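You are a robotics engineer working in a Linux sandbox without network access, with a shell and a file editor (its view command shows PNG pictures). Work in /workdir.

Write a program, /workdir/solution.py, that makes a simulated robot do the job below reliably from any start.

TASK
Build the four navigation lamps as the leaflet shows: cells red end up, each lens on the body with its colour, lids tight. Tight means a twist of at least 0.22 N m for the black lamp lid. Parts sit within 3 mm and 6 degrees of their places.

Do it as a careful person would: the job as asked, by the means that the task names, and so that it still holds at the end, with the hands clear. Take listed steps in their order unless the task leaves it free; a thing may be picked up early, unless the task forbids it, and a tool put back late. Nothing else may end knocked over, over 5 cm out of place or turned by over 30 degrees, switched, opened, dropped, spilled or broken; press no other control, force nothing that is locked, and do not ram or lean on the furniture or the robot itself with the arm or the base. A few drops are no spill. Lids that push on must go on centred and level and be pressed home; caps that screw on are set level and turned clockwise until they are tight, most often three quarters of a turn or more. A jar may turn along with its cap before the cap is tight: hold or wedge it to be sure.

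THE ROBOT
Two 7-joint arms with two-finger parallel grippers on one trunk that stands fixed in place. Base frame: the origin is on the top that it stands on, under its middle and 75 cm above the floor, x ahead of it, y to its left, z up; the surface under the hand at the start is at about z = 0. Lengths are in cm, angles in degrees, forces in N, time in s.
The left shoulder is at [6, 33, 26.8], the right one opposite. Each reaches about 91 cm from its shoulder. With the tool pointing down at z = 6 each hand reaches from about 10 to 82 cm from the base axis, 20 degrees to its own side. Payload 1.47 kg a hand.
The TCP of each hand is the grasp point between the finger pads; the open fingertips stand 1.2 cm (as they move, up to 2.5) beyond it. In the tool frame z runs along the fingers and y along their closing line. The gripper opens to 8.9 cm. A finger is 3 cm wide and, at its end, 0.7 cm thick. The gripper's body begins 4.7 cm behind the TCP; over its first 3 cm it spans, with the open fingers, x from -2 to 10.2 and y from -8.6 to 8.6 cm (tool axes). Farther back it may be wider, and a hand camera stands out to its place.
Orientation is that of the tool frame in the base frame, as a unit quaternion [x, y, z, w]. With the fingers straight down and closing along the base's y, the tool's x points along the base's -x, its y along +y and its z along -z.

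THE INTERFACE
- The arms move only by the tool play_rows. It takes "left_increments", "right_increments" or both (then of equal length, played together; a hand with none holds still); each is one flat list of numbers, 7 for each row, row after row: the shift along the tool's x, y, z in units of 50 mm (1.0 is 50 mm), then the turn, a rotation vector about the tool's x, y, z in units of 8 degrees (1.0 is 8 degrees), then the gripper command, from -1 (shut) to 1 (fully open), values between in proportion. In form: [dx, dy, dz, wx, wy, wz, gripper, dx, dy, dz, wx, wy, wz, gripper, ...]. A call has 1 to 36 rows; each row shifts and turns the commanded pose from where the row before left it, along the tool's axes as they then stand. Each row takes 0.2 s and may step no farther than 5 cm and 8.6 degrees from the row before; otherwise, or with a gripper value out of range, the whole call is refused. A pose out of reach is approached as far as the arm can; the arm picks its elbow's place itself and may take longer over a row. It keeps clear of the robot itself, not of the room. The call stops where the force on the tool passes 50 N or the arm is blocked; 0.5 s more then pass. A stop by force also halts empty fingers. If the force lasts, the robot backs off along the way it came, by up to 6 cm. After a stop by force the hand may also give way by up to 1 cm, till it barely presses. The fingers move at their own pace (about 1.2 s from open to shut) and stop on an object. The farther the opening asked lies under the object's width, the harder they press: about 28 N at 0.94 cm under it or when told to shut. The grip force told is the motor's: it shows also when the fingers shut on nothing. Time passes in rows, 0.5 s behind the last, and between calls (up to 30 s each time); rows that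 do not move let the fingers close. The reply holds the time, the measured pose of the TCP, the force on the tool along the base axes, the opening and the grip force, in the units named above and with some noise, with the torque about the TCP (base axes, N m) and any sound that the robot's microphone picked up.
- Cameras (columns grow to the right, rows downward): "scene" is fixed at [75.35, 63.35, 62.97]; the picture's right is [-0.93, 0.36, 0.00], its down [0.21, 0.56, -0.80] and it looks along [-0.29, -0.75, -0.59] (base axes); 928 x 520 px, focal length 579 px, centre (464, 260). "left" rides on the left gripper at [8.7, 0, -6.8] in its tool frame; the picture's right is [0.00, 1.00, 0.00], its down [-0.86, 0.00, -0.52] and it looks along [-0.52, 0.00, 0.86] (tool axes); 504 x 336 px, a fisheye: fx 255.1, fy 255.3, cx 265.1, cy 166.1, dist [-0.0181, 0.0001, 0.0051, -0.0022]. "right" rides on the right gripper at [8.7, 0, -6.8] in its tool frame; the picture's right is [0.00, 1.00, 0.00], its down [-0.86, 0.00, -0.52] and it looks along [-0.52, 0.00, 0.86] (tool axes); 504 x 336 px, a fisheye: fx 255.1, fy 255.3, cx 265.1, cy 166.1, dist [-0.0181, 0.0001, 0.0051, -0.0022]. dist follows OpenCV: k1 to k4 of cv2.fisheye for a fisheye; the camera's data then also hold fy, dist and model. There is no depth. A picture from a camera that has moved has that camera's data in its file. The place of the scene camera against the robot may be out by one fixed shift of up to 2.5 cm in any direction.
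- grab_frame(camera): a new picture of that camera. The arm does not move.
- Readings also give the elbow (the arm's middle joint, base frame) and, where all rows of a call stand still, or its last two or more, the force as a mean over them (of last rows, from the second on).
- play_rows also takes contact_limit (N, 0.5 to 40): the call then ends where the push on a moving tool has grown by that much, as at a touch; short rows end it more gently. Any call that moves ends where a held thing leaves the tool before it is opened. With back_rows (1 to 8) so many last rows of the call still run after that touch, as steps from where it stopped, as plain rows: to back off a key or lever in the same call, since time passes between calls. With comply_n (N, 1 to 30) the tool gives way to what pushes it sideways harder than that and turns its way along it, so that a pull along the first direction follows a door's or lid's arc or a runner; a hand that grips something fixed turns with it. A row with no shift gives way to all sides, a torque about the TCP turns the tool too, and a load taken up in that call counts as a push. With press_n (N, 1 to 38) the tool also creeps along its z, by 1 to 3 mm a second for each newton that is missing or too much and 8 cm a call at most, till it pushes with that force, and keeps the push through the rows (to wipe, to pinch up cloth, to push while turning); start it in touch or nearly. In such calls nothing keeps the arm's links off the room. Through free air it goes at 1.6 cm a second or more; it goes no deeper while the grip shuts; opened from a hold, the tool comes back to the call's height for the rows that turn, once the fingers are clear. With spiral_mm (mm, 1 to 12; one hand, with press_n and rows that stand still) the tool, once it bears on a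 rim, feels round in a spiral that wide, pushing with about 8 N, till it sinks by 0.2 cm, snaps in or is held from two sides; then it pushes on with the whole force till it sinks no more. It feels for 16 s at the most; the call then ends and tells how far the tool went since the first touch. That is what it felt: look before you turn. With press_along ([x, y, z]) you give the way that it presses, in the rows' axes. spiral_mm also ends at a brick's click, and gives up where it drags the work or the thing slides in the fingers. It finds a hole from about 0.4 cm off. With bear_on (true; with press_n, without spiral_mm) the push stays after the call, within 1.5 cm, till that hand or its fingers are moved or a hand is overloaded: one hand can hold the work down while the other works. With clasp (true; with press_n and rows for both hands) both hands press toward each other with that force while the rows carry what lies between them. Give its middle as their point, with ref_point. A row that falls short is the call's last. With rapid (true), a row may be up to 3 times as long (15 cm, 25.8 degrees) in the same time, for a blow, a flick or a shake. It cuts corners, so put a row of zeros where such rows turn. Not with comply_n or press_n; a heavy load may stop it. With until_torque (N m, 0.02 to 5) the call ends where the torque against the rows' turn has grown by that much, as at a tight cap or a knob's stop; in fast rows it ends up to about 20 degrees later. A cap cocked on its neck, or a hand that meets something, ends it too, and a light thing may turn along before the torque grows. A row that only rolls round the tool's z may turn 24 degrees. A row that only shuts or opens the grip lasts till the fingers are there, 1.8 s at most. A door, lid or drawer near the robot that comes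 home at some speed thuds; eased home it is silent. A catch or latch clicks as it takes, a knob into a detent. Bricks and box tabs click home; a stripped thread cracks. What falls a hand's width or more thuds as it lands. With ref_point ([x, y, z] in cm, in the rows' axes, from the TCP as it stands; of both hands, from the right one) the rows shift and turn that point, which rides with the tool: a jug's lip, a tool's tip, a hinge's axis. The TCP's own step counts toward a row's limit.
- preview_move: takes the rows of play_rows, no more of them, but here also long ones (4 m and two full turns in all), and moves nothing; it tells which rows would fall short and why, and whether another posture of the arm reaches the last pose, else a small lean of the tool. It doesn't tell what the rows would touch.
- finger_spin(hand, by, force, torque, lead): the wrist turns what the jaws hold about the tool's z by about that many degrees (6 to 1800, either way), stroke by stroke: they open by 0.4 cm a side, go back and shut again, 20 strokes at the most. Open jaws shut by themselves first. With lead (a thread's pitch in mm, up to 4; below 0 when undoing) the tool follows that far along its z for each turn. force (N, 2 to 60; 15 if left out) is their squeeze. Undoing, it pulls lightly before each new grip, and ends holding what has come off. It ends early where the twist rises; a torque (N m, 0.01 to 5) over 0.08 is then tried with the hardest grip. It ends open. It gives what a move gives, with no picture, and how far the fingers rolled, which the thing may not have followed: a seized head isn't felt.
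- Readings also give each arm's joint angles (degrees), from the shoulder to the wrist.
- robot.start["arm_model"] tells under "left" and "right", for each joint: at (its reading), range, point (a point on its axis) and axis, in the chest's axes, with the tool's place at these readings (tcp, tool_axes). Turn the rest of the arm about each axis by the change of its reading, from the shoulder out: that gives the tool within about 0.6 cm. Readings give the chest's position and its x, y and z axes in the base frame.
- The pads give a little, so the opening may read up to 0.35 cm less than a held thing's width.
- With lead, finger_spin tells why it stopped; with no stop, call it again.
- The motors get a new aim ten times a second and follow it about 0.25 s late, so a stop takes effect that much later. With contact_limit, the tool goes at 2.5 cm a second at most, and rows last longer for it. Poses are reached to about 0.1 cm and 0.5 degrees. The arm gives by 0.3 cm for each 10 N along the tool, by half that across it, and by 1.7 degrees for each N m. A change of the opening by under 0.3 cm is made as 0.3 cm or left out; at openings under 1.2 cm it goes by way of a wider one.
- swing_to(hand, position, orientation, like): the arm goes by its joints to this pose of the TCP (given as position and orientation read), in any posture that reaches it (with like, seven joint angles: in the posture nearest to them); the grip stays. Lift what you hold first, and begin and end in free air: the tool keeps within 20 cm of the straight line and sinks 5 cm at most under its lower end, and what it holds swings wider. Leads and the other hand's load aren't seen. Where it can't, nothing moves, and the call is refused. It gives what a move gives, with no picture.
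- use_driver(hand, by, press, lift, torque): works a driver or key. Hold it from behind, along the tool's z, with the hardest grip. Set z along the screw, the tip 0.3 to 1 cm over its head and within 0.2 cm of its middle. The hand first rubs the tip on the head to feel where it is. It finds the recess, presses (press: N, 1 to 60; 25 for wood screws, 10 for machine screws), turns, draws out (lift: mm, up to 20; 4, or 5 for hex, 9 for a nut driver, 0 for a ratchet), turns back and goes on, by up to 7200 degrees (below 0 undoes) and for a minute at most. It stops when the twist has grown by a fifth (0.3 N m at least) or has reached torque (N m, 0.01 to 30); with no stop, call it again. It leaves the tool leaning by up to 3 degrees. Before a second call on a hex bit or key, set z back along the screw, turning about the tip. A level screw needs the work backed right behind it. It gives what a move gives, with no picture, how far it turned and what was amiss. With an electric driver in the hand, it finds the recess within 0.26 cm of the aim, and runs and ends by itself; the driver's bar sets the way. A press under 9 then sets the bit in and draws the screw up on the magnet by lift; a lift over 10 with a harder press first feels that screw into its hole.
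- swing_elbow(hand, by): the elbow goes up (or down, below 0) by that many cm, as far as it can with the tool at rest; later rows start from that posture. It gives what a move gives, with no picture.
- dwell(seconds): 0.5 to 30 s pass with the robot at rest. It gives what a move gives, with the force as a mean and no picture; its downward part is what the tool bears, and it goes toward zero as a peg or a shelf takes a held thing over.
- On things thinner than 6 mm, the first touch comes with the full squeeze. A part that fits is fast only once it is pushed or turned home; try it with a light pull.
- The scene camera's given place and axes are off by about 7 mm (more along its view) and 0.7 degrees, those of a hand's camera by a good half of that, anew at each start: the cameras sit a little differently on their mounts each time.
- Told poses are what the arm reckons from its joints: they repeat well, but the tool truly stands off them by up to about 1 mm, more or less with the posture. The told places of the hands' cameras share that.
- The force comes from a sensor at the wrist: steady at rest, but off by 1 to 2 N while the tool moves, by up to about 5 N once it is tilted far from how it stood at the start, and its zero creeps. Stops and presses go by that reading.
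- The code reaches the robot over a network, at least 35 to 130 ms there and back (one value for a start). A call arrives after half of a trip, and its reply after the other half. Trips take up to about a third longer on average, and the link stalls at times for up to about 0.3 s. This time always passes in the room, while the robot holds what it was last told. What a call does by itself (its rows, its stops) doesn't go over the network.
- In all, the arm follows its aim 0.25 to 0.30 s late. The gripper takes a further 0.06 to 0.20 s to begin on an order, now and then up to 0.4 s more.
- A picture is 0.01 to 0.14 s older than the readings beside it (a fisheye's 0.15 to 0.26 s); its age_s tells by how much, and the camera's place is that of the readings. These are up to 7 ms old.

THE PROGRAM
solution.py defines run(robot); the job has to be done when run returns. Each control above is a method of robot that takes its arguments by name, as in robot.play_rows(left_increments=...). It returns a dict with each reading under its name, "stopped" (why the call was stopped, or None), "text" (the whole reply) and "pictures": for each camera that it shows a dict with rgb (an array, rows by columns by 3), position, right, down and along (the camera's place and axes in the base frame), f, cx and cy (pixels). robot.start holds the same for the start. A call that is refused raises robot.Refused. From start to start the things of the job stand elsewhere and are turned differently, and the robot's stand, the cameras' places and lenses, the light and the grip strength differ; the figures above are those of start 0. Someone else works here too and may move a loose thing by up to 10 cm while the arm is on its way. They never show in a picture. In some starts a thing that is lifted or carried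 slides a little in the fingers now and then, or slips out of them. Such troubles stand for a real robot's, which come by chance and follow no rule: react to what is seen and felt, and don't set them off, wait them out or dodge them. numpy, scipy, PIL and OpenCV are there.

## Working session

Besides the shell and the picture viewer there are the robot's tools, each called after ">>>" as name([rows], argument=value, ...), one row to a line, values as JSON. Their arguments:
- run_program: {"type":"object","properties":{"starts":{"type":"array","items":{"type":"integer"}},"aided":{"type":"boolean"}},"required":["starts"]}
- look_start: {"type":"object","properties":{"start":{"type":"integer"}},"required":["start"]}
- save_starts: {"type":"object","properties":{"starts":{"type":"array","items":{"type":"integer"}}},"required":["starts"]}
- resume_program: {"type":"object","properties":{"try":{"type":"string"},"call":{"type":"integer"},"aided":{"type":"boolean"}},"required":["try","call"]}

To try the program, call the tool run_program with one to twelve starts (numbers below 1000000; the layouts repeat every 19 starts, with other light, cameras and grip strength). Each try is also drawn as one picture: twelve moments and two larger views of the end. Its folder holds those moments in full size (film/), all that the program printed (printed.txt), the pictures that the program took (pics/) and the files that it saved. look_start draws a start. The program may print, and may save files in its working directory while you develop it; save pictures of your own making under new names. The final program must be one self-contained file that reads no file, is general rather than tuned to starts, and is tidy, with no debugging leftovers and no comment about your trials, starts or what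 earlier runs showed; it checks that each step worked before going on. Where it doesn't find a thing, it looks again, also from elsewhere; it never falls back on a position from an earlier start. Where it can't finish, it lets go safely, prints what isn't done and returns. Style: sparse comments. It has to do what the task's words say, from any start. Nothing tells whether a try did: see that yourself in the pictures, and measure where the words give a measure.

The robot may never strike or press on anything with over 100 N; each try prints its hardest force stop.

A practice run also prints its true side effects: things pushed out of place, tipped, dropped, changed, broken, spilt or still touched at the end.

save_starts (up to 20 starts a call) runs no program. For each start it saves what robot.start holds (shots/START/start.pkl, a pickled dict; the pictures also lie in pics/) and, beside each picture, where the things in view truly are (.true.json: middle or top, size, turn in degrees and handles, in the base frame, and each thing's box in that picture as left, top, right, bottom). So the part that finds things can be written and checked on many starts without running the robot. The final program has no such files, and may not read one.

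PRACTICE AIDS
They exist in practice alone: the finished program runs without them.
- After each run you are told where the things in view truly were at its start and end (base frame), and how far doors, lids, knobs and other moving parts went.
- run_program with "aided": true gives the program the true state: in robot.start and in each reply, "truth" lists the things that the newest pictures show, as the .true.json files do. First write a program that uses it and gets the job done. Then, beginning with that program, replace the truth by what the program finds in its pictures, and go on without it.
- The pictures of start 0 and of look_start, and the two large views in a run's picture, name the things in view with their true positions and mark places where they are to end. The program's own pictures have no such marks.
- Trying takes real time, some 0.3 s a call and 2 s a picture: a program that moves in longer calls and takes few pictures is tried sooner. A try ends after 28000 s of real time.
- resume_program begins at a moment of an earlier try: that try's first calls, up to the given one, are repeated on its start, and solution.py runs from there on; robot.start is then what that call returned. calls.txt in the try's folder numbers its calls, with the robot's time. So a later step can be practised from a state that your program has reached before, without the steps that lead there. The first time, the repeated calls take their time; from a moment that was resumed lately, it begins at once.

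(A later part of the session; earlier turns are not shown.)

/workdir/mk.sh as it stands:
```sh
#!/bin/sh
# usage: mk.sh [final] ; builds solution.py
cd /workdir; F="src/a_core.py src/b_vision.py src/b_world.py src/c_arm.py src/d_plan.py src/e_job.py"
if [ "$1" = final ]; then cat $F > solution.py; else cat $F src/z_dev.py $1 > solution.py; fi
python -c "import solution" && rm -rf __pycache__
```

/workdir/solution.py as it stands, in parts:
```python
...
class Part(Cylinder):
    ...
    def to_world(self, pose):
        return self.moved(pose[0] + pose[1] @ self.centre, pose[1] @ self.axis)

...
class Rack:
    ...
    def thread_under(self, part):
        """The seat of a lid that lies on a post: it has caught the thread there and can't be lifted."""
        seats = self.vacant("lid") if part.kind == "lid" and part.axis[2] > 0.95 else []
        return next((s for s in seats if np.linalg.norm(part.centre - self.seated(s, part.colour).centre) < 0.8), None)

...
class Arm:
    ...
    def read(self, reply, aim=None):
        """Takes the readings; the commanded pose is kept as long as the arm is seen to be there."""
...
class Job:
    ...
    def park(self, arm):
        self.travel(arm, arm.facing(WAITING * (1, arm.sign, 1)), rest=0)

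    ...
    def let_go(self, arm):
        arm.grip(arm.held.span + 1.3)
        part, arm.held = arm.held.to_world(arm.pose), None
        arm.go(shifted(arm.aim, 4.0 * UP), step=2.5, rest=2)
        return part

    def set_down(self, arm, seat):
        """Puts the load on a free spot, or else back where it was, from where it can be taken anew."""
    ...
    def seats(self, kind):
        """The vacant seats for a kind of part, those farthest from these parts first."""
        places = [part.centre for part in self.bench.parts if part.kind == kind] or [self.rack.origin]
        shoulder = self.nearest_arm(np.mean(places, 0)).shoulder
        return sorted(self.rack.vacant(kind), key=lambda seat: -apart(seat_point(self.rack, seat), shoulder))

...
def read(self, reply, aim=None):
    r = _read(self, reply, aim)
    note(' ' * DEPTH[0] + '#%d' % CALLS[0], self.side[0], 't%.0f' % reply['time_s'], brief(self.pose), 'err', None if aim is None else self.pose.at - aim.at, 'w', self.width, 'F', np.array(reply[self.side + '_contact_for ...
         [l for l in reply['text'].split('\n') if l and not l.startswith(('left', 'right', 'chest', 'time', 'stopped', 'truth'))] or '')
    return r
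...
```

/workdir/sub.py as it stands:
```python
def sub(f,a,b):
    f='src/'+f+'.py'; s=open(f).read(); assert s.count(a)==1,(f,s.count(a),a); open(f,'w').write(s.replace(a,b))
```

```bash
cd /workdir && python - <<'E'
from sub import sub
sub('e_job','''        if arm.held:
            self.set_down(arm, self.seats(arm.held.kind)[0])
        self.park(arm)''','''        if arm.held and self.rack.thread_under(arm.held.to_world(arm.pose)):
            self.let_go(arm)
        elif arm.held:
            self.set_down(arm, self.seats(arm.held.kind)[0])
        self.park(arm)''')
E
./mk.sh final; awk 'length>120' solution.py; cp solution.py solution_041.py; cp -r src src_041; diff solution_034.py solution.py
```

```text
562a563,564
>     # How far from its outline edges are sought (px), step by step.
>     NEAR, MIDDLING, FAR = (4, 2.5, 1.5, 1.5), (8, 6, 4, 3, 2, 1.5), (18, 13, 10, 8, 6, 4, 3, 2, 1.5, 1.5)
639c641
<     def fit(self, shots, reaches=(4, 2.5, 1.5, 1.5), calibrate=False):
---
>     def fit(self, shots, reaches, calibrate=False):
663a666,675
>     def calibrate(self, shots):
>         """Fits its place together with the camera's mount, from several starting points if need be."""
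>         camera = shots[0].camera
>         for shift in 0.8 * np.vstack([np.zeros(3), np.eye(3), -np.eye(3)]):
>             camera.shift, camera.twist = shift, np.eye(3)
>             self.search(shots, known=True)
>             if self.fit(shots, self.FAR, calibrate=True) > 0.7:
>                 return True
>         return False
> 
1465c1477
<         if self.rack.fit(close + shots[-1:], (8, 6, 4, 3, 2, 1.5, 1.5), calibrate=True) < 0.7:
---
>         if not self.rack.calibrate(close + shots[-1:]):
1511c1523
<     def sight_rack(self, shots, reaches=(4, 2.5, 1.5, 1.5)):
---
>     def sight_rack(self, shots, reaches=Rack.NEAR):
1523c1535,1536
<             if self.rack.search(shots, known=True) > 0.3 and self.sight_rack(shots, (8, 6, 4, 3, 2, 1.5)):
---
>             self.rack.search(shots, known=True)
>             if self.sight_rack(shots, Rack.MIDDLING) or self.sight_rack(shots, Rack.FAR):
1803c1816,1818
<         if arm.held:
---
>         if arm.held and self.rack.thread_under(arm.held.to_world(arm.pose)):
>             self.let_go(arm)
>         elif arm.held:
```

>>> run_program(starts=[312,313,314,315,316,317,318,319,320,321,322,323])

```text
start 312: the program ran to its end; ended at 1040 s after 551 calls; force stops 0; side effects: none; picture: runs/041_start312/film.png
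truly, at the start (base frame, cm): lamp rack middle [60.9, -1.8, 5.5], turned 87.0 degrees; blue cell middle [60.0, -36.5, 3.4], turned 90.0 degrees; blue cell middle [60.0, -31.5, 3.4], turned 90.0 degrees; blue cell middle [60.0, -26.5, 3.4], turned 90.0 degrees; blue cell middle [60.0, -21.5, 3.4], turned 90.0 degrees; blue cell middle [55.0, -36.5, 3.4], turned 90.0 degrees; blue cell middle [55.0, -31.5, 3.4], turned 90.0 degrees; blue cell middle [55.0, -26.5, 3.4], turned 90.0 degrees; blue cell middle [55.0, -21.5, 3.4], turned 90.0 degrees; white led ring middle [49.2, -34.0, 1.6], turned 90.0 degrees; white led ring middle [49.1, -22.2, 1.6], turned -139.0 degrees; white led ring middle [41.7, -17.5, 1.6], turned 29.0 degrees; white led ring middle [42.7, -24.0, 1.6], turned 90.0 degrees; yellow lens middle [51.5, 25.0, 3.2], turned 90.0 degrees; white lens middle [38.9, 12.1, 2.8], turned -44.0 degrees; red lens middle [43.0, 25.0, 3.2], turned 90.0 degrees
truly, at the end (base frame, cm): lamp rack middle [60.9, -1.7, 5.5], turned 87.0 degrees; yellow lens middle [55.1, -7.5, 7.5], turned 60.0 degrees; white lens middle [55.8, 4.5, 7.5], turned -104.0 degrees; red lens middle [65.1, -8.0, 7.5], turned -180.0 degrees; green lens middle [65.7, 4.1, 7.5], turned 75.0 degrees; black lamp lid middle [65.1, -8.0, 10.7], turned 135.0 degrees; black lamp lid middle [55.1, -7.4, 10.7], turned 171.0 degrees; black lamp lid middle [55.7, 4.5, 10.7], turned 163.0 degrees; black lamp lid middle [65.7, 4.0, 10.7], turned -178.0 degrees; used spark plug middle [39.0, 64.5, 4.5], turned 0.0 degrees; used spark plug middle [42.6, 64.5, 4.5], turned 0.0 degrees; spark plug block middle [42.6, 64.5, 1.5], turned 0.0 degrees; cell board middle [52.5, -29.0, 1.3], turned 90.0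 degrees; lens board middle [52.5, 25.0, 0.5], turned 90.0 degrees; plug tester hood middle [18.2, 75.0, 12.7], turned to -0.0 degrees (shut 0.0, open 100.0); spark plug tester test key middle [26.6, 77.2, 5.0], slid to -0.0 (shut 0.0, open 0.2)
truly, parts that move: plug tester hood turns from 0 (shut) to 100 (open) degrees: -0 at the start, -0 to -0 on the way, -0 at the end; spark plug tester test key slides from 0 (shut) to 2 (open) mm: -0 at the start, -0 to -0 on the way, -0 at the end
All four lamps are built.

start 313: the program ran to its end; ended at 920 s after 484 calls; force stops 0; side effects: none; picture: runs/041_start313/film.png
truly, at the start (base frame, cm): lamp rack middle [54.5, -2.7, 5.5], turned 86.0 degrees; blue cell middle [70.7, -32.5, 2.5], turned -94.0 degrees; blue cell middle [60.0, -31.5, 3.4], turned 90.0 degrees; blue cell middle [60.0, -26.5, 3.4], turned 90.0 degrees; blue cell middle [60.0, -21.5, 3.4], turned 90.0 degrees; blue cell middle [55.0, -36.5, 3.4], turned 90.0 degrees; blue cell middle [55.0, -31.5, 3.4], turned 90.0 degrees; blue cell middle [55.0, -26.5, 3.4], turned 90.0 degrees; blue cell middle [49.6, -18.5, 3.4], turned 26.0 degrees; white led ring middle [49.2, -34.0, 1.6], turned 90.0 degrees; white led ring middle [49.2, -24.0, 1.6], turned 90.0 degrees; white led ring middle [38.8, -16.8, 1.3], turned -43.0 degrees; white led ring middle [33.8, -29.6, 0.7], turned -74.0 degrees; yellow lens middle [51.5, 25.0, 3.2], turned 90.0 degrees; white lens middle [40.2, 15.5, 3.2], turned 91.0 degrees; red lens middle [33.4, 26.2, 2.3], turned -27.0 degrees
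truly, at the end (base frame, cm): lamp rack middle [54.5, -2.7, 5.5], turned 86.0 degrees; yellow lens middle [48.6, -8.3, 7.5], turned 60.0 degrees; white lens middle [49.4, 3.6, 7.5], turned 91.0 degrees; red lens middle [58.6, -9.0, 7.5], turned -57.0 degrees; green lens middle [59.5, 3.0, 7.5], turned 75.0 degrees; black lamp lid middle [59.4, 3.0, 10.7], turned -179.0 degrees; black lamp lid middle [49.4, 3.7, 10.7], turned 160.0 degrees; black lamp lid middle [58.6, -9.0, 10.7], turned 163.0 degrees; black lamp lid middle [48.6, -8.3, 10.7], turned 166.0 degrees; used spark plug middle [39.0, 64.5, 4.5], turned 0.0 degrees; used spark plug middle [42.6, 64.5, 4.5], turned 0.0 degrees; spark plug block middle [42.6, 64.5, 1.5], turned 0.0 degrees; cell board middle [52.5, -29.0, 1.3], turned 90.0 degrees; lens board middle [52.5, 25.0, 0.5], turned 90.0 degrees; plug tester hood middle [18.2, 75.0, 12.7], turned to -0.0 degrees (shut 0.0, open 100.0); spark plug tester test key middle [26.6, 77.2, 5.0], slid to -0.0 (shut 0.0, open 0.2)
truly, parts that move: plug tester hood turns from 0 (shut) to 100 (open) degrees: -0 at the start, -0 to -0 on the way, -0 at the end; spark plug tester test key slides from 0 (shut) to 2 (open) mm: -0 at the start, -0 to -0 on the way, -0 at the end
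All four lamps are built.

start 314: the program ran to its end; ended at 1000 s after 546 calls; force stops 0; side effects: none; picture: runs/041_start314/film.png
truly, at the start (base frame, cm): lamp rack middle [56.0, 7.5, 5.5], turned 90.0 degrees; blue cell middle [60.0, -26.5, 3.4], turned 90.0 degrees; blue cell middle [69.1, -20.7, 2.5], turned -170.0 degrees; blue cell middle [68.6, -16.0, 0.7], turned 88.0 degrees; blue cell middle [60.0, -11.5, 3.4], turned 90.0 degrees; blue cell middle [55.0, -26.5, 3.4], turned 90.0 degrees; blue cell middle [55.0, -21.5, 3.4], turned 90.0 degrees; blue cell middle [55.0, -16.5, 3.4], turned 90.0 degrees; blue cell middle [57.6, -7.8, 3.4], turned 33.0 degrees; white led ring middle [49.2, -24.0, 1.6], turned 90.0 degrees; white led ring middle [48.4, -12.3, 1.6], turned -175.0 degrees; white led ring middle [30.7, -24.2, 0.7], turned 114.0 degrees; white led ring middle [34.1, -18.0, 0.7], turned 89.0 degrees; yellow lens middle [51.5, 35.0, 3.2], turned 90.0 degrees; white lens middle [43.0, 26.2, 3.2], turned 90.0 degrees; red lens middle [43.0, 35.0, 3.2], turned 90.0 degrees
truly, at the end (base frame, cm): lamp rack middle [56.0, 7.5, 5.5], turned 90.0 degrees; yellow lens middle [50.5, 1.6, 7.5], turned 60.0 degrees; white lens middle [50.5, 13.6, 7.5], turned 75.0 degrees; red lens middle [60.6, 1.6, 7.5], turned 60.0 degrees; green lens middle [60.5, 13.6, 7.5], turned 159.0 degrees; black lamp lid middle [60.5, 1.5, 10.7], turned 152.0 degrees; black lamp lid middle [50.5, 1.5, 10.7], turned 149.0 degrees; black lamp lid middle [50.5, 13.5, 10.7], turned -122.0 degrees; black lamp lid middle [60.5, 13.5, 10.7], turned 176.0 degrees; lens board middle [52.5, 35.0, 0.5], turned 90.0 degrees; lamp leaflet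 middle [26.6, 7.8, 13.3], turned 90.0 degrees; used spark plug middle [39.0, 74.5, 4.5], turned 0.0 degrees; cell board middle [52.5, -19.0, 1.3], turned 90.0 degrees; spark plug block middle [42.6, 74.5, 1.5], turned 0.0 degrees; trolling motor tiller middle [34.4, -81.3, 5.6], turned to -35.0 degrees (shut -35.0, open 35.0)
truly, parts that move: trolling motor tiller turns from -35 (shut) to 35 (open) degrees: -35 at the start, -35 to -35 on the way, -35 at the end
All four lamps are built.

start 315: the program ran to its end; ended at 908 s after 496 calls; force stops 0; side effects: none; picture: runs/041_start315/film.png
truly, at the start (base frame, cm): lamp rack middle [50.5, 2.3, 5.5], turned 89.0 degrees; blue cell middle [64.1, -29.5, 2.5], turned 125.0 degrees; blue cell middle [55.0, -26.5, 3.4], turned 90.0 degrees; blue cell middle [55.0, -21.5, 3.4], turned 90.0 degrees; blue cell middle [55.0, -16.5, 3.4], turned 90.0 degrees; blue cell middle [50.0, -31.5, 3.4], turned 90.0 degrees; blue cell middle [50.0, -26.5, 3.4], turned 90.0 degrees; blue cell middle [50.0, -21.5, 3.4], turned 90.0 degrees; blue cell middle [50.0, -16.5, 3.4], turned 90.0 degrees; white led ring middle [44.2, -29.0, 1.6], turned 90.0 degrees; white led ring middle [44.2, -19.0, 1.6], turned 90.0 degrees; white led ring middle [29.9, -34.2, 0.7], turned -30.0 degrees; white led ring middle [26.4, -27.2, 0.7], turned 42.0 degrees; yellow lens middle [46.5, 30.0, 3.2], turned 90.0 degrees; white lens middle [33.2, 18.1, 2.8], turned 146.0 degrees; red lens middle [38.0, 30.0, 3.2], turned 90.0 degrees
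truly, at the end (base frame, cm): lamp rack middle [50.5, 2.3, 5.5], turned 89.0 degrees; yellow lens middle [45.0, -3.6, 7.5], turned 45.0 degrees; white lens middle [45.1, 8.4, 7.5], turned 87.0 degrees; red lens middle [54.9, -3.7, 7.5], turned 60.0 degrees; green lens middle [55.1, 8.2, 7.5], turned 75.0 degrees; black lamp lid middle [45.1, 8.4, 10.7], turned 177.0 degrees; black lamp lid middle [44.9, -3.6, 10.7], turned 143.0 degrees; black lamp lid middle [55.1, 8.3, 10.7], turned -171.0 degrees; black lamp lid middle [54.9, -3.7, 10.7], turned 168.0 degrees; lens board middle [47.5, 30.0, 0.5], turned 90.0 degrees; cell board middle [47.5, -24.0, 1.3], turned 90.0 degrees; used spark plug middle [34.0, 69.5, 4.5], turned 0.0 degrees; used spark plug middle [37.6, 69.5, 4.5], turned 0.0 degrees; spark plug block middle [37.6, 69.5, 1.5], turned 0.0 degrees; plug tester hood middle [13.2, 80.0, 12.7], turned to -0.0 degrees (shut 0.0, open 100.0)
truly, parts that move: plug tester hood turns from 0 (shut) to 100 (open) degrees: -0 at the start, -0 to -0 on the way, -0 at the end
All four lamps are built.

start 316: the program ran to its end; ended at 950 s after 529 calls; force stops 0; side effects: none; picture: runs/041_start316/film.png
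truly, at the start (base frame, cm): lamp rack middle [56.3, -7.6, 5.5], turned 88.0 degrees; blue cell middle [60.0, -41.5, 3.4], turned 90.0 degrees; blue cell middle [60.0, -36.5, 3.4], turned 90.0 degrees; blue cell middle [60.0, -31.5, 3.4], turned 90.0 degrees; blue cell middle [60.0, -26.5, 3.4], turned 90.0 degrees; blue cell middle [55.0, -41.5, 3.4], turned 90.0 degrees; blue cell middle [55.0, -36.5, 3.4], turned 90.0 degrees; blue cell middle [55.0, -31.5, 3.4], turned 90.0 degrees; blue cell middle [49.7, -22.3, 3.4], turned -153.0 degrees; white led ring middle [49.2, -39.0, 1.6], turned 90.0 degrees; white led ring middle [49.8, -27.1, 1.6], turned -170.0 degrees; white led ring middle [32.7, -36.5, 0.7], turned -70.0 degrees; white led ring middle [38.9, -22.7, 1.4], turned -41.0 degrees; yellow lens middle [51.5, 20.0, 3.2], turned 90.0 degrees; white lens middle [43.9, 10.5, 3.2], turned 17.0 degrees; red lens middle [43.0, 20.0, 3.2], turned 90.0 degrees
truly, at the end (base frame, cm): lamp rack middle [56.2, -7.6, 5.5], turned 88.0 degrees; yellow lens middle [50.5, -13.3, 7.5], turned 60.0 degrees; white lens middle [51.0, -1.4, 7.5], turned 18.0 degrees; red lens middle [60.5, -13.8, 7.5], turned -44.0 degrees; green lens middle [61.0, -1.9, 7.5], turned -153.0 degrees; black lamp lid middle [60.5, -13.8, 10.7], turned 163.0 degrees; black lamp lid middle [51.0, -1.4, 10.7], turned 176.0 degrees; black lamp lid middle [61.0, -1.8, 10.7], turned -95.0 degrees; black lamp lid middle [50.5, -13.4, 10.7], turned 164.0 degrees; spark plug block middle [42.6, 59.5, 1.5], turned 0.0 degrees; plug tester hood middle [18.2, 70.0, 12.7], turned to -0.0 degrees (shut 0.0, open 100.0); cell board middle [52.5, -34.0, 1.3], turned 90.0 degrees; spark plug tester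 test key middle [26.6, 72.2, 5.0], slid to -0.0 (shut 0.0, open 0.2); lamp leaflet middle [24.7, -9.3, 13.3], turned 90.0 degrees; spark plug tester middle [20.5, 70.0, 6.8], turned 90.0 degrees; lens board middle [52.5, 20.0, 0.5], turned 90.0 degrees
truly, parts that move: plug tester hood turns from 0 (shut) to 100 (open) degrees: -0 at the start, -0 to -0 on the way, -0 at the end; spark plug tester test key slides from 0 (shut) to 2 (open) mm: -0 at the start, -0 to -0 on the way, -0 at the end
All four lamps are built.

start 317: the program ran to its end; ended at 984 s after 521 calls; force stops 0; side effects: none; picture: runs/041_start317/film.png
truly, at the start (base frame, cm): lamp rack middle [51.7, -3.3, 5.5], turned 93.0 degrees; blue cell middle [55.0, -36.5, 3.4], turned 90.0 degrees; blue cell middle [64.1, -30.0, 0.7], turned 91.0 degrees; blue cell middle [55.0, -26.5, 3.4], turned 90.0 degrees; blue cell middle [55.0, -21.5, 3.4], turned 90.0 degrees; blue cell middle [50.0, -36.5, 3.4], turned 90.0 degrees; blue cell middle [50.0, -31.5, 3.4], turned 90.0 degrees; blue cell middle [50.0, -26.5, 3.4], turned 90.0 degrees; blue cell middle [50.0, -21.5, 3.4], turned 90.0 degrees; white led ring middle [44.2, -34.0, 1.6], turned 90.0 degrees; white led ring middle [45.2, -22.1, 1.6], turned -67.0 degrees; white led ring middle [27.1, -35.0, 0.7], turned 104.0 degrees; white led ring middle [37.6, -21.1, 1.6], turned -33.0 degrees; yellow lens middle [46.5, 25.0, 3.2], turned 90.0 degrees; white lens middle [38.0, 16.2, 3.2], turned 90.0 degrees; red lens middle [38.0, 25.0, 3.2], turned 90.0 degrees
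truly, at the end (base frame, cm): lamp rack middle [51.6, -3.3, 5.5], turned 93.0 degrees; yellow lens middle [46.5, -9.6, 7.5], turned 60.0 degrees; white lens middle [45.9, 2.4, 7.5], turned 75.0 degrees; red lens middle [56.5, -9.1, 7.5], turned 60.0 degrees; green lens middle [55.8, 3.0, 7.5], turned 90.0 degrees; black lamp lid middle [56.5, -9.0, 10.7], turned 166.0 degrees; black lamp lid middle [46.5, -9.6, 10.7], turned 153.0 degrees; black lamp lid middle [55.8, 3.0, 10.7], turned 73.0 degrees; black lamp lid middle [45.8, 2.4, 10.7], turned -179.0 degrees; used spark plug middle [34.0, 64.5, 4.5], turned 0.0 degrees; cell board middle [47.5, -29.0, 1.3], turned 90.0 degrees; spark plug block middle [37.6, 64.5, 1.5], turned 0.0 degrees; lens board middle [47.5, 25.0, 0.5], turned 90.0 degrees; plug tester hood middle [13.2, 75.0, 12.7], turned to -0.0 degrees (shut 0.0, open 100.0); lamp leaflet middle [19.4, -6.1, 13.3], turned 90.0 degrees; spark plug tester test key middle [21.6, 77.2, 5.0], slid to -0.0 (shut 0.0, open 0.2)
truly, parts that move: plug tester hood turns from 0 (shut) to 100 (open) degrees: -0 at the start, -0 to -0 on the way, -0 at the end; spark plug tester test key slides from 0 (shut) to 2 (open) mm: -0 at the start, -0 to -0 on the way, -0 at the end
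All four lamps are built.

start 318: the program ran to its end; ended at 962 s after 510 calls; force stops 0; side effects: none; picture: runs/041_start318/film.png
truly, at the start (base frame, cm): lamp rack middle [54.7, -2.8, 5.5], turned 91.0 degrees; blue cell middle [60.0, -36.5, 3.4], turned 90.0 degrees; blue cell middle [60.0, -31.5, 3.4], turned 90.0 degrees; blue cell middle [60.0, -26.5, 3.4], turned 90.0 degrees; blue cell middle [60.0, -21.5, 3.4], turned 90.0 degrees; blue cell middle [55.0, -36.5, 3.4], turned 90.0 degrees; blue cell middle [55.0, -31.5, 3.4], turned 90.0 degrees; blue cell middle [55.0, -26.5, 3.4], turned 90.0 degrees; blue cell middle [53.8, -17.3, 3.4], turned 20.0 degrees; white led ring middle [49.2, -34.0, 1.6], turned 90.0 degrees; white led ring middle [50.4, -22.9, 1.6], turned -143.0 degrees; white led ring middle [32.5, -34.9, 0.7], turned -167.0 degrees; white led ring middle [42.2, -20.4, 1.6], turned 114.0 degrees; yellow lens middle [51.5, 25.0, 3.2], turned 90.0 degrees; white lens middle [39.5, 15.4, 3.2], turned 65.0 degrees; red lens middle [43.0, 25.0, 3.2], turned 90.0 degrees
truly, at the end (base frame, cm): lamp rack middle [54.6, -2.7, 5.5], turned 91.0 degrees; yellow lens middle [49.2, -8.8, 7.5], turned 59.0 degrees; white lens middle [49.1, 3.2, 7.5], turned 65.0 degrees; red lens middle [59.2, -8.6, 7.5], turned 165.0 degrees; green lens middle [59.1, 3.3, 7.5], turned 75.0 degrees; black lamp lid middle [59.2, -8.7, 10.7], turned 155.0 degrees; black lamp lid middle [49.1, 3.2, 10.7], turned 158.0 degrees; black lamp lid middle [59.1, 3.3, 10.7], turned 0.0 degrees; black lamp lid middle [49.2, -8.8, 10.7], turned 167.0 degrees; used spark plug middle [39.0, 64.5, 4.5], turned 0.0 degrees; used spark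 plug middle [42.6, 64.5, 4.5], turned 0.0 degrees; spark plug block middle [42.6, 64.5, 1.5], turned 0.0 degrees; cell board middle [52.5, -29.0, 1.3], turned 90.0 degrees; lens board middle [52.5, 25.0, 0.5], turned 90.0 degrees; plug tester hood middle [18.2, 75.0, 12.7], turned to -0.0 degrees (shut 0.0, open 100.0); spark plug tester test key middle [26.6, 77.2, 5.0], slid to -0.0 (shut 0.0, open 0.2)
truly, parts that move: plug tester hood turns from 0 (shut) to 100 (open) degrees: -0 at the start, -0 to -0 on the way, -0 at the end; spark plug tester test key slides from 0 (shut) to 2 (open) mm: -0 at the start, -0 to -0 on the way, -0 at the end
All four lamps are built.

start 319: the program ran to its end; ended at 960 s after 532 calls; force stops 0; side effects: none; picture: runs/041_start319/film.png
truly, at the start (base frame, cm): lamp rack middle [49.7, 2.1, 5.5], turned 88.0 degrees; blue cell middle [55.0, -31.5, 3.4], turned 90.0 degrees; blue cell middle [55.0, -26.5, 3.4], turned 90.0 degrees; blue cell middle [55.0, -21.5, 3.4], turned 90.0 degrees; blue cell middle [55.0, -16.5, 3.4], turned 90.0 degrees; blue cell middle [50.0, -31.5, 3.4], turned 90.0 degrees; blue cell middle [50.0, -26.5, 3.4], turned 90.0 degrees; blue cell middle [50.0, -21.5, 3.4], turned 90.0 degrees; blue cell middle [44.3, -14.9, 3.4], turned 5.0 degrees; white led ring middle [44.2, -29.0, 1.6], turned 90.0 degrees; white led ring middle [44.2, -19.0, 1.6], turned 90.0 degrees; white led ring middle [35.6, -18.8, 1.6], turned -63.0 degrees; white led ring middle [27.4, -29.2, 0.7], turned -152.0 degrees; yellow lens middle [46.5, 30.0, 3.2], turned 90.0 degrees; white lens middle [28.5, 32.5, 2.3], turned 91.0 degrees; red lens middle [38.0, 30.0, 3.2], turned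 90.0 degrees
truly, at the end (base frame, cm): lamp rack middle [49.6, 2.2, 5.5], turned 88.0 degrees; yellow lens middle [43.9, -3.6, 7.5], turned 45.0 degrees; white lens middle [44.3, 8.3, 7.5], turned 62.0 degrees; red lens middle [54.0, -4.0, 7.5], turned 60.0 degrees; green lens middle [54.2, 8.0, 7.5], turned 76.0 degrees; black lamp lid middle [53.9, -4.0, 10.7], turned 152.0 degrees; black lamp lid middle [44.3, 8.3, 10.7], turned 150.0 degrees; black lamp lid middle [54.3, 8.0, 10.7], turned -96.0 degrees; black lamp lid middle [43.9, -3.7, 10.7], turned 163.0 degrees; lens board middle [47.5, 30.0, 0.5], turned 90.0 degrees; cell board middle [47.5, -24.0, 1.3], turned 90.0 degrees; used spark plug middle [34.0, 69.5, 4.5], turned 0.0 degrees; used spark plug middle [37.6, 69.5, 4.5], turned 0.0 degrees; spark plug block middle [37.6, 69.5, 1.5], turned 0.0 degrees; plug tester hood middle [13.2, 80.0, 12.7], turned to -0.0 degrees (shut 0.0, open 100.0)
truly, parts that move: plug tester hood turns from 0 (shut) to 100 (open) degrees: -0 at the start, -0 to -0 on the way, -0 at the end
All four lamps are built.

start 320: the program ran to its end; ended at 914 s after 496 calls; force stops 0; side effects: none; picture: runs/041_start320/film.png
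truly, at the start (base frame, cm): lamp rack middle [51.0, -13.0, 5.5], turned 88.0 degrees; blue cell middle [55.0, -46.5, 3.4], turned 90.0 degrees; blue cell middle [55.0, -41.5, 3.4], turned 90.0 degrees; blue cell middle [55.0, -36.5, 3.4], turned 90.0 degrees; blue cell middle [55.0, -31.5, 3.4], turned 90.0 degrees; blue cell middle [50.0, -46.5, 3.4], turned 90.0 degrees; blue cell middle [50.0, -41.5, 3.4], turned 90.0 degrees; blue cell middle [50.0, -36.5, 3.4], turned 90.0 degrees; blue cell middle [43.1, -27.6, 3.4], turned -139.0 degrees; white led ring middle [44.2, -44.0, 1.6], turned 90.0 degrees; white led ring middle [44.2, -34.0, 1.6], turned 90.0 degrees; white led ring middle [27.7, -41.1, 0.7], turned 54.0 degrees; white led ring middle [31.7, -31.3, 0.7], turned 82.0 degrees; yellow lens middle [46.5, 15.0, 3.2], turned 90.0 degrees; white lens middle [26.4, 21.6, 2.3], turned -108.0 degrees; red lens middle [38.0, 15.0, 3.2], turned 90.0 degrees
truly, at the end (base frame, cm): lamp rack middle [51.0, -13.0, 5.5], turned 88.0 degrees; yellow lens middle [45.3, -18.7, 7.5], turned 60.0 degrees; white lens middle [45.7, -6.8, 7.5], turned -153.0 degrees; red lens middle [55.2, -19.2, 7.5], turned 55.0 degrees; green lens middle [55.8, -7.1, 7.5], turned 90.0 degrees; black lamp lid middle [45.3, -18.8, 10.7], turned 140.0 degrees; black lamp lid middle [55.7, -7.2, 10.7], turned 167.0 degrees; black lamp lid middle [55.3, -19.1, 10.7], turned 94.0 degrees; black lamp lid middle [45.7, -6.8, 10.7], turned 141.0 degrees; used spark plug middle [34.0, 54.5, 4.5], turned 0.0 degrees; used spark plug middle [37.6, 54.5, 4.5], turned 0.0 degrees; spark plug block middle [37.6, 54.5, 1.5], turned 0.0 degrees; cell board middle [47.5, -39.0, 1.3], turned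 90.0 degrees; plug tester hood middle [13.2, 65.0, 12.7], turned to -0.0 degrees (shut 0.0, open 100.0); spark plug tester test key middle [21.6, 67.2, 5.0], slid to -0.0 (shut 0.0, open 0.2); spark plug tester middle [15.5, 65.0, 6.8], turned 90.0 degrees
truly, parts that move: plug tester hood turns from 0 (shut) to 100 (open) degrees: -0 at the start, -0 to -0 on the way, -0 at the end; spark plug tester test key slides from 0 (shut) to 2 (open) mm: -0 at the start, -0 to -0 on the way, -0 at the end
All four lamps are built.

start 321: the program ran to its end; ended at 1004 s after 534 calls; force stops 0; side effects: none; picture: runs/041_start321/film.png
truly, at the start (base frame, cm): lamp rack middle [56.5, -8.0, 5.5], turned 87.0 degrees; blue cell middle [70.9, -32.7, 2.5], turned 15.0 degrees; blue cell middle [68.4, -28.6, 2.5], turned -165.0 degrees; blue cell middle [60.0, -31.5, 3.4], turned 90.0 degrees; blue cell middle [60.0, -26.5, 3.4], turned 90.0 degrees; blue cell middle [55.0, -41.5, 3.4], turned 90.0 degrees; blue cell middle [55.0, -36.5, 3.4], turned 90.0 degrees; blue cell middle [55.0, -31.5, 3.4], turned 90.0 degrees; blue cell middle [55.0, -26.5, 3.4], turned 90.0 degrees; white led ring middle [49.2, -39.0, 1.6], turned 90.0 degrees; white led ring middle [49.2, -29.0, 1.6], turned 90.0 degrees; white led ring middle [34.8, -43.0, 0.7], turned -66.0 degrees; white led ring middle [40.3, -23.4, 1.6], turned 37.0 degrees; yellow lens middle [51.5, 20.0, 3.2], turned 90.0 degrees; white lens middle [43.0, 11.2, 3.2], turned 90.0 degrees; red lens middle [43.0, 20.0, 3.2], turned 90.0 degrees
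truly, at the end (base frame, cm): lamp rack middle [56.5, -8.0, 5.5], turned 87.0 degrees; yellow lens middle [50.7, -13.7, 7.5], turned 60.0 degrees; white lens middle [51.2, -1.8, 7.5], turned 90.0 degrees; red lens middle [60.7, -14.2, 7.5], turned -45.0 degrees; green lens middle [61.3, -2.3, 7.5], turned 90.0 degrees; black lamp lid middle [61.3, -2.3, 10.7], turned 163.0 degrees; black lamp lid middle [51.3, -1.7, 10.7], turned 161.0 degrees; black lamp lid middle [50.7, -13.7, 10.7], turned -169.0 degrees; black lamp lid middle [60.7, -14.2, 10.7], turned 161.0 degrees; used spark plug middle [39.0, 59.5, 4.5], turned 0.0 degrees; used spark plug middle [42.6, 59.5, 4.5], turned 0.0 degrees; spark plug block middle [42.6, 59.5, 1.5], turned 0.0 degrees; plug tester hood middle [18.2, 70.0, 12.7], turned to -0.0 degrees (shut 0.0, open 100.0); cell board middle [52.5, -34.0, 1.3], turned 90.0 degrees; spark plug tester test key middle [26.6, 72.2, 5.0], slid to -0.0 (shut 0.0, open 0.2); spark plug tester middle [20.5, 70.0, 6.8], turned 90.0 degrees
truly, parts that move: plug tester hood turns from 0 (shut) to 100 (open) degrees: -0 at the start, -0 to -0 on the way, -0 at the end; spark plug tester test key slides from 0 (shut) to 2 (open) mm: -0 at the start, -0 to -0 on the way, -0 at the end
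All four lamps are built.

start 322: the program ran to its end; ended at 977 s after 518 calls; force stops 0; side effects: none; picture: runs/041_start322/film.png
truly, at the start (base frame, cm): lamp rack middle [49.0, -2.8, 5.5], turned 90.0 degrees; blue cell middle [55.0, -36.5, 3.4], turned 90.0 degrees; blue cell middle [55.0, -31.5, 3.4], turned 90.0 degrees; blue cell middle [55.0, -26.5, 3.4], turned 90.0 degrees; blue cell middle [59.5, -21.4, 3.4], turned 113.0 degrees; blue cell middle [50.0, -36.5, 3.4], turned 90.0 degrees; blue cell middle [50.0, -31.5, 3.4], turned 90.0 degrees; blue cell middle [50.0, -26.5, 3.4], turned 90.0 degrees; blue cell middle [50.0, -21.5, 3.4], turned 90.0 degrees; white led ring middle [44.2, -34.0, 1.6], turned 90.0 degrees; white led ring middle [45.9, -20.7, 1.6], turned -171.0 degrees; white led ring middle [28.4, -39.3, 0.7], turned 82.0 degrees; white led ring middle [26.8, -30.5, 0.7], turned -51.0 degrees; yellow lens middle [46.5, 25.0, 3.2], turned 90.0 degrees; white lens middle [38.0, 16.2, 3.2], turned 90.0 degrees; red lens middle [38.0, 25.0, 3.2], turned 90.0 degrees
truly, at the end (base frame, cm): lamp rack middle [49.0, -2.8, 5.5], turned 89.0 degrees; yellow lens middle [43.5, -8.7, 7.5], turned 59.0 degrees; white lens middle [43.7, 3.3, 7.5], turned 75.0 degrees; red lens middle [53.5, -8.8, 7.5], turned 60.0 degrees; green lens middle [53.7, 3.2, 7.5], turned 90.0 degrees; black lamp lid middle [53.5, -8.8, 10.7], turned 154.0 degrees; black lamp lid middle [53.6, 3.2, 10.7], turned 164.0 degrees; black lamp lid middle [43.6, 3.3, 10.7], turned -105.0 degrees; black lamp lid middle [43.5, -8.7, 10.7], turned 157.0 degrees; used spark plug middle [34.0, 64.5, 4.5], turned 0.0 degrees; cell board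 middle [47.5, -29.0, 1.3], turned 90.0 degrees; spark plug block middle [37.6, 64.5, 1.5], turned 0.0 degrees; lens board middle [47.5, 25.0, 0.5], turned 90.0 degrees; plug tester hood middle [13.2, 75.0, 12.7], turned to -0.0 degrees (shut 0.0, open 100.0); spark plug tester test key middle [21.6, 77.2, 5.0], slid to -0.0 (shut 0.0, open 0.2); spark plug tester middle [15.5, 75.0, 6.8], turned 90.0 degrees
truly, parts that move: plug tester hood turns from 0 (shut) to 100 (open) degrees: -0 at the start, -0 to -0 on the way, -0 at the end; spark plug tester test key slides from 0 (shut) to 2 (open) mm: -0 at the start, -0 to -0 on the way, -0 at the end
All four lamps are built.

start 323: the program ran to its end; ended at 935 s after 498 calls; force stops 0; side effects: none; picture: runs/041_start323/film.png
truly, at the start (base frame, cm): lamp rack middle [49.6, -6.2, 5.5], turned -179.0 degrees; blue cell middle [55.0, -41.5, 3.4], turned 90.0 degrees; blue cell middle [55.0, -36.5, 3.4], turned 90.0 degrees; blue cell middle [55.0, -31.5, 3.4], turned 90.0 degrees; blue cell middle [55.0, -26.5, 3.4], turned 90.0 degrees; blue cell middle [50.0, -41.5, 3.4], turned 90.0 degrees; blue cell middle [50.0, -36.5, 3.4], turned 90.0 degrees; blue cell middle [50.0, -31.5, 3.4], turned 90.0 degrees; blue cell middle [50.0, -26.5, 3.4], turned 90.0 degrees; white led ring middle [44.2, -39.0, 1.6], turned 90.0 degrees; white led ring middle [44.3, -23.5, 1.6], turned -142.0 degrees; white led ring middle [33.5, -27.7, 1.2], turned 97.0 degrees; white led ring middle [36.2, -21.0, 1.2], turned 167.0 degrees; yellow lens middle [46.5, 20.0, 3.2], turned 90.0 degrees; white lens middle [27.7, 25.8, 2.3], turned -89.0 degrees; red lens middle [38.0, 20.0, 3.2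], turned 90.0 degrees
truly, at the end (base frame, cm): lamp rack middle [49.6, -6.2, 5.5], turned -179.0 degrees; yellow lens middle [55.6, -11.6, 7.5], turned 59.0 degrees; white lens middle [43.6, -11.8, 7.5], turned -118.0 degrees; red lens middle [55.6, -1.6, 7.5], turned 75.0 degrees; green lens middle [43.5, -1.8, 7.5], turned 75.0 degrees; black lamp lid middle [43.7, -11.8, 10.7], turned 152.0 degrees; black lamp lid middle [55.5, -1.6, 10.7], turned 166.0 degrees; black lamp lid middle [43.5, -1.8, 10.7], turned -63.0 degrees; black lamp lid middle [55.7, -11.6, 10.7], turned 166.0 degrees; used spark plug middle [34.0, 59.5, 4.5], turned 0.0 degrees; used spark plug middle [37.6, 59.5, 4.5], turned 0.0 degrees; spark plug block middle [37.6, 59.5, 1.5], turned 0.0 degrees; cell board middle [47.5, -34.0, 1.3], turned 90.0 degrees; plug tester hood middle [13.2, 70.0, 12.7], turned to -0.0 degrees (shut 0.0, open 100.0); lens board middle [47.5, 20.0, 0.5], turned 90.0 degrees; spark plug tester test key middle [21.6, 72.2, 5.0], slid to -0.0 (shut 0.0, open 0.2)
truly, parts that move: plug tester hood turns from 0 (shut) to 100 (open) degrees: -0 at the start, -0 to -0 on the way, -0 at the end; spark plug tester test key slides from 0 (shut) to 2 (open) mm: -0 at the start, -0 to -0 on the way, -0 at the end
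All four lamps are built.
```

```bash
cd /workdir && cmp solution.py solution_041.py && echo same && wc -l solution.py && python -c "import ast;ast.parse(open('solution.py').read());print('parses')" && grep -n "open(\|truth\|np.load\|pickle\|imwrite\|print(" solution.py; ls -d runs/041_*; ls runs/041_start312; head -5 runs/041_start312/calls.txt; for d in runs/041_*/; do echo $d $(wc -l < $d/calls.txt) "| $(cat $d/printed.txt | tr '\n' ' ')"; done; grep -il "left the tool\|thud\|leant" runs/041_*/*.txt
```

```text
same
1833 solution.py
parses
1832:            print("Stopped:", reason)
1833:    print(f"Not fitted: {job.undone()}" if job.undone() else "All four lamps are built.")
runs/041_start312
runs/041_start313
runs/041_start314
runs/041_start315
runs/041_start316
runs/041_start317
runs/041_start318
runs/041_start319
runs/041_start320
runs/041_start321
runs/041_start322
runs/041_start323
calls.txt
film
film.png
pics
printed.txt
solution.py
1 1.1 s play_rows
2 2.1 s swing_to
3 3.4 s swing_to
4 9.5 s play_rows
5 10.6 s play_rows
runs/041_start312/ 551 | All four lamps are built. 
runs/041_start313/ 484 | All four lamps are built. 
runs/041_start314/ 546 | All four lamps are built. 
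runs/041_start315/ 496 | All four lamps are built. 
runs/041_start316/ 529 | All four lamps are built. 
runs/041_start317/ 521 | All four lamps are built. 
runs/041_start318/ 510 | All four lamps are built. 
runs/041_start319/ 532 | All four lamps are built. 
runs/041_start320/ 496 | All four lamps are built. 
runs/041_start321/ 534 | All four lamps are built. 
runs/041_start322/ 518 | All four lamps are built. 
runs/041_start323/ 498 | All four lamps are built. 
```

```bash
cd /workdir && grep -n "#" solution.py | head -80; sed -n 1,40p solution.py
```

```text
20:# seat: height of its foot in the lamp; entry: height at which its foot first meets the lamp;
21:# bite: how far below its top the fingertips take it; marks: circles on its top (radius, rise).
206:# ---------------------------------------------------------------- pictures
301:# ---------------------------------------------------------------- outline fitting
532:            # It is as white as the plate: there its hole and LEDs have to stand in for its outline.
557:# ---------------------------------------------------------------- the rack
563:    # How far from its outline edges are sought (px), step by step.
726:# ---------------------------------------------------------------- the bench
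728:# The score at which a sighting is believed, and how much more it takes for a part in an odd pose.
957:# ---------------------------------------------------------------- the arms
965:# Within these angles of the first joint, the shoulder's housing is turned away from the table's things.
968:# Where the left hand waits (the right one opposite), and how far the working hand must stay from there.
970:# A roomy place for the left hand, and the joint angles that either arm has there in its usual posture.
1211:# ---------------------------------------------------------------- planning
1213:# slack: how far above the pose the fingers may come to rest on something and still be shut.
1389:# ---------------------------------------------------------------- the job
1391:# Viewpoints of the left hand (x, y, z, yaw, pitch); the right hand takes their mirror images.
1395:# How far above its seat a part may be let go: cells and rings slide the rest, lids are screwed down.
1397:# Offsets along the tool's x and y at which a part that bears on a rim is tried again.
1413:    # ---- getting about
1439:        # A corner is named twice, so that the arm doesn't cut it.
1462:    # ---- finding things
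1543:    # ---- handling
"""Builds the four navigation lamps in the leaflet's order: cells, LED rings, lenses, lids.

Lengths are in cm and angles in degrees. Everything is located with the hand cameras, by fitting
the outlines of cylinders to the pictures; each camera's mount is calibrated on the lamp rack.
"""
import heapq
import itertools
from collections import namedtuple
from dataclasses import dataclass, replace
from functools import lru_cache

import cv2
import numpy as np
from scipy.ndimage import gaussian_filter1d, maximum_filter
from scipy.spatial.transform import Rotation

UP = np.array([0.0, 0.0, 1.0])
COLOURS = ("red", "green", "yellow", "white")

# seat: height of its foot in the lamp; entry: height at which its foot first meets the lamp;
# bite: how far below its top the fingertips take it; marks: circles on its top (radius, rise).
Shape = namedtuple("Shape", "radius height seat entry bite marks")
SHAPES = {
    "cell": Shape(0.68, 4.88, 2.0, 5.6, 0.95, ((0.24, 0.09),)),
    "ring": Shape(1.89, 1.20, 7.0, 11.0, 0.95, ((0.34, 0.0),)),
    "lens": Shape(2.58, 4.60, 5.2, 5.6, 2.40, ((2.18, -0.08),)),
    "lid": Shape(2.70, 1.20, 9.8, 11.0, 1.00, ()),
}
STOCK = [("lens", colour, 1) for colour in COLOURS] + [("lid", "black", 4), ("ring", "white", 4), ("cell", "blue", 8)]
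CELL_RED_FROM = 3.7
BOARD_TOP, HOLDER_TOP, PLATE_TOP = 0.9, 2.4, 1.2

HOLDER_PITCH, HOLDER_RIM = 5.0, 2.6
LEAFLET_SLOPE, LEAFLET_TOP = 1.8, 27.0
STEP = 0.25
GRID = np.stack(np.meshgrid(np.arange(10, 86, STEP), np.arange(-66, 66, STEP), [0.0], indexing="ij"), -1)[:, :, 0]


def unit(v):
    return v / (np.linalg.norm(v, axis=-1, keepdims=True) + 1e-12)
```

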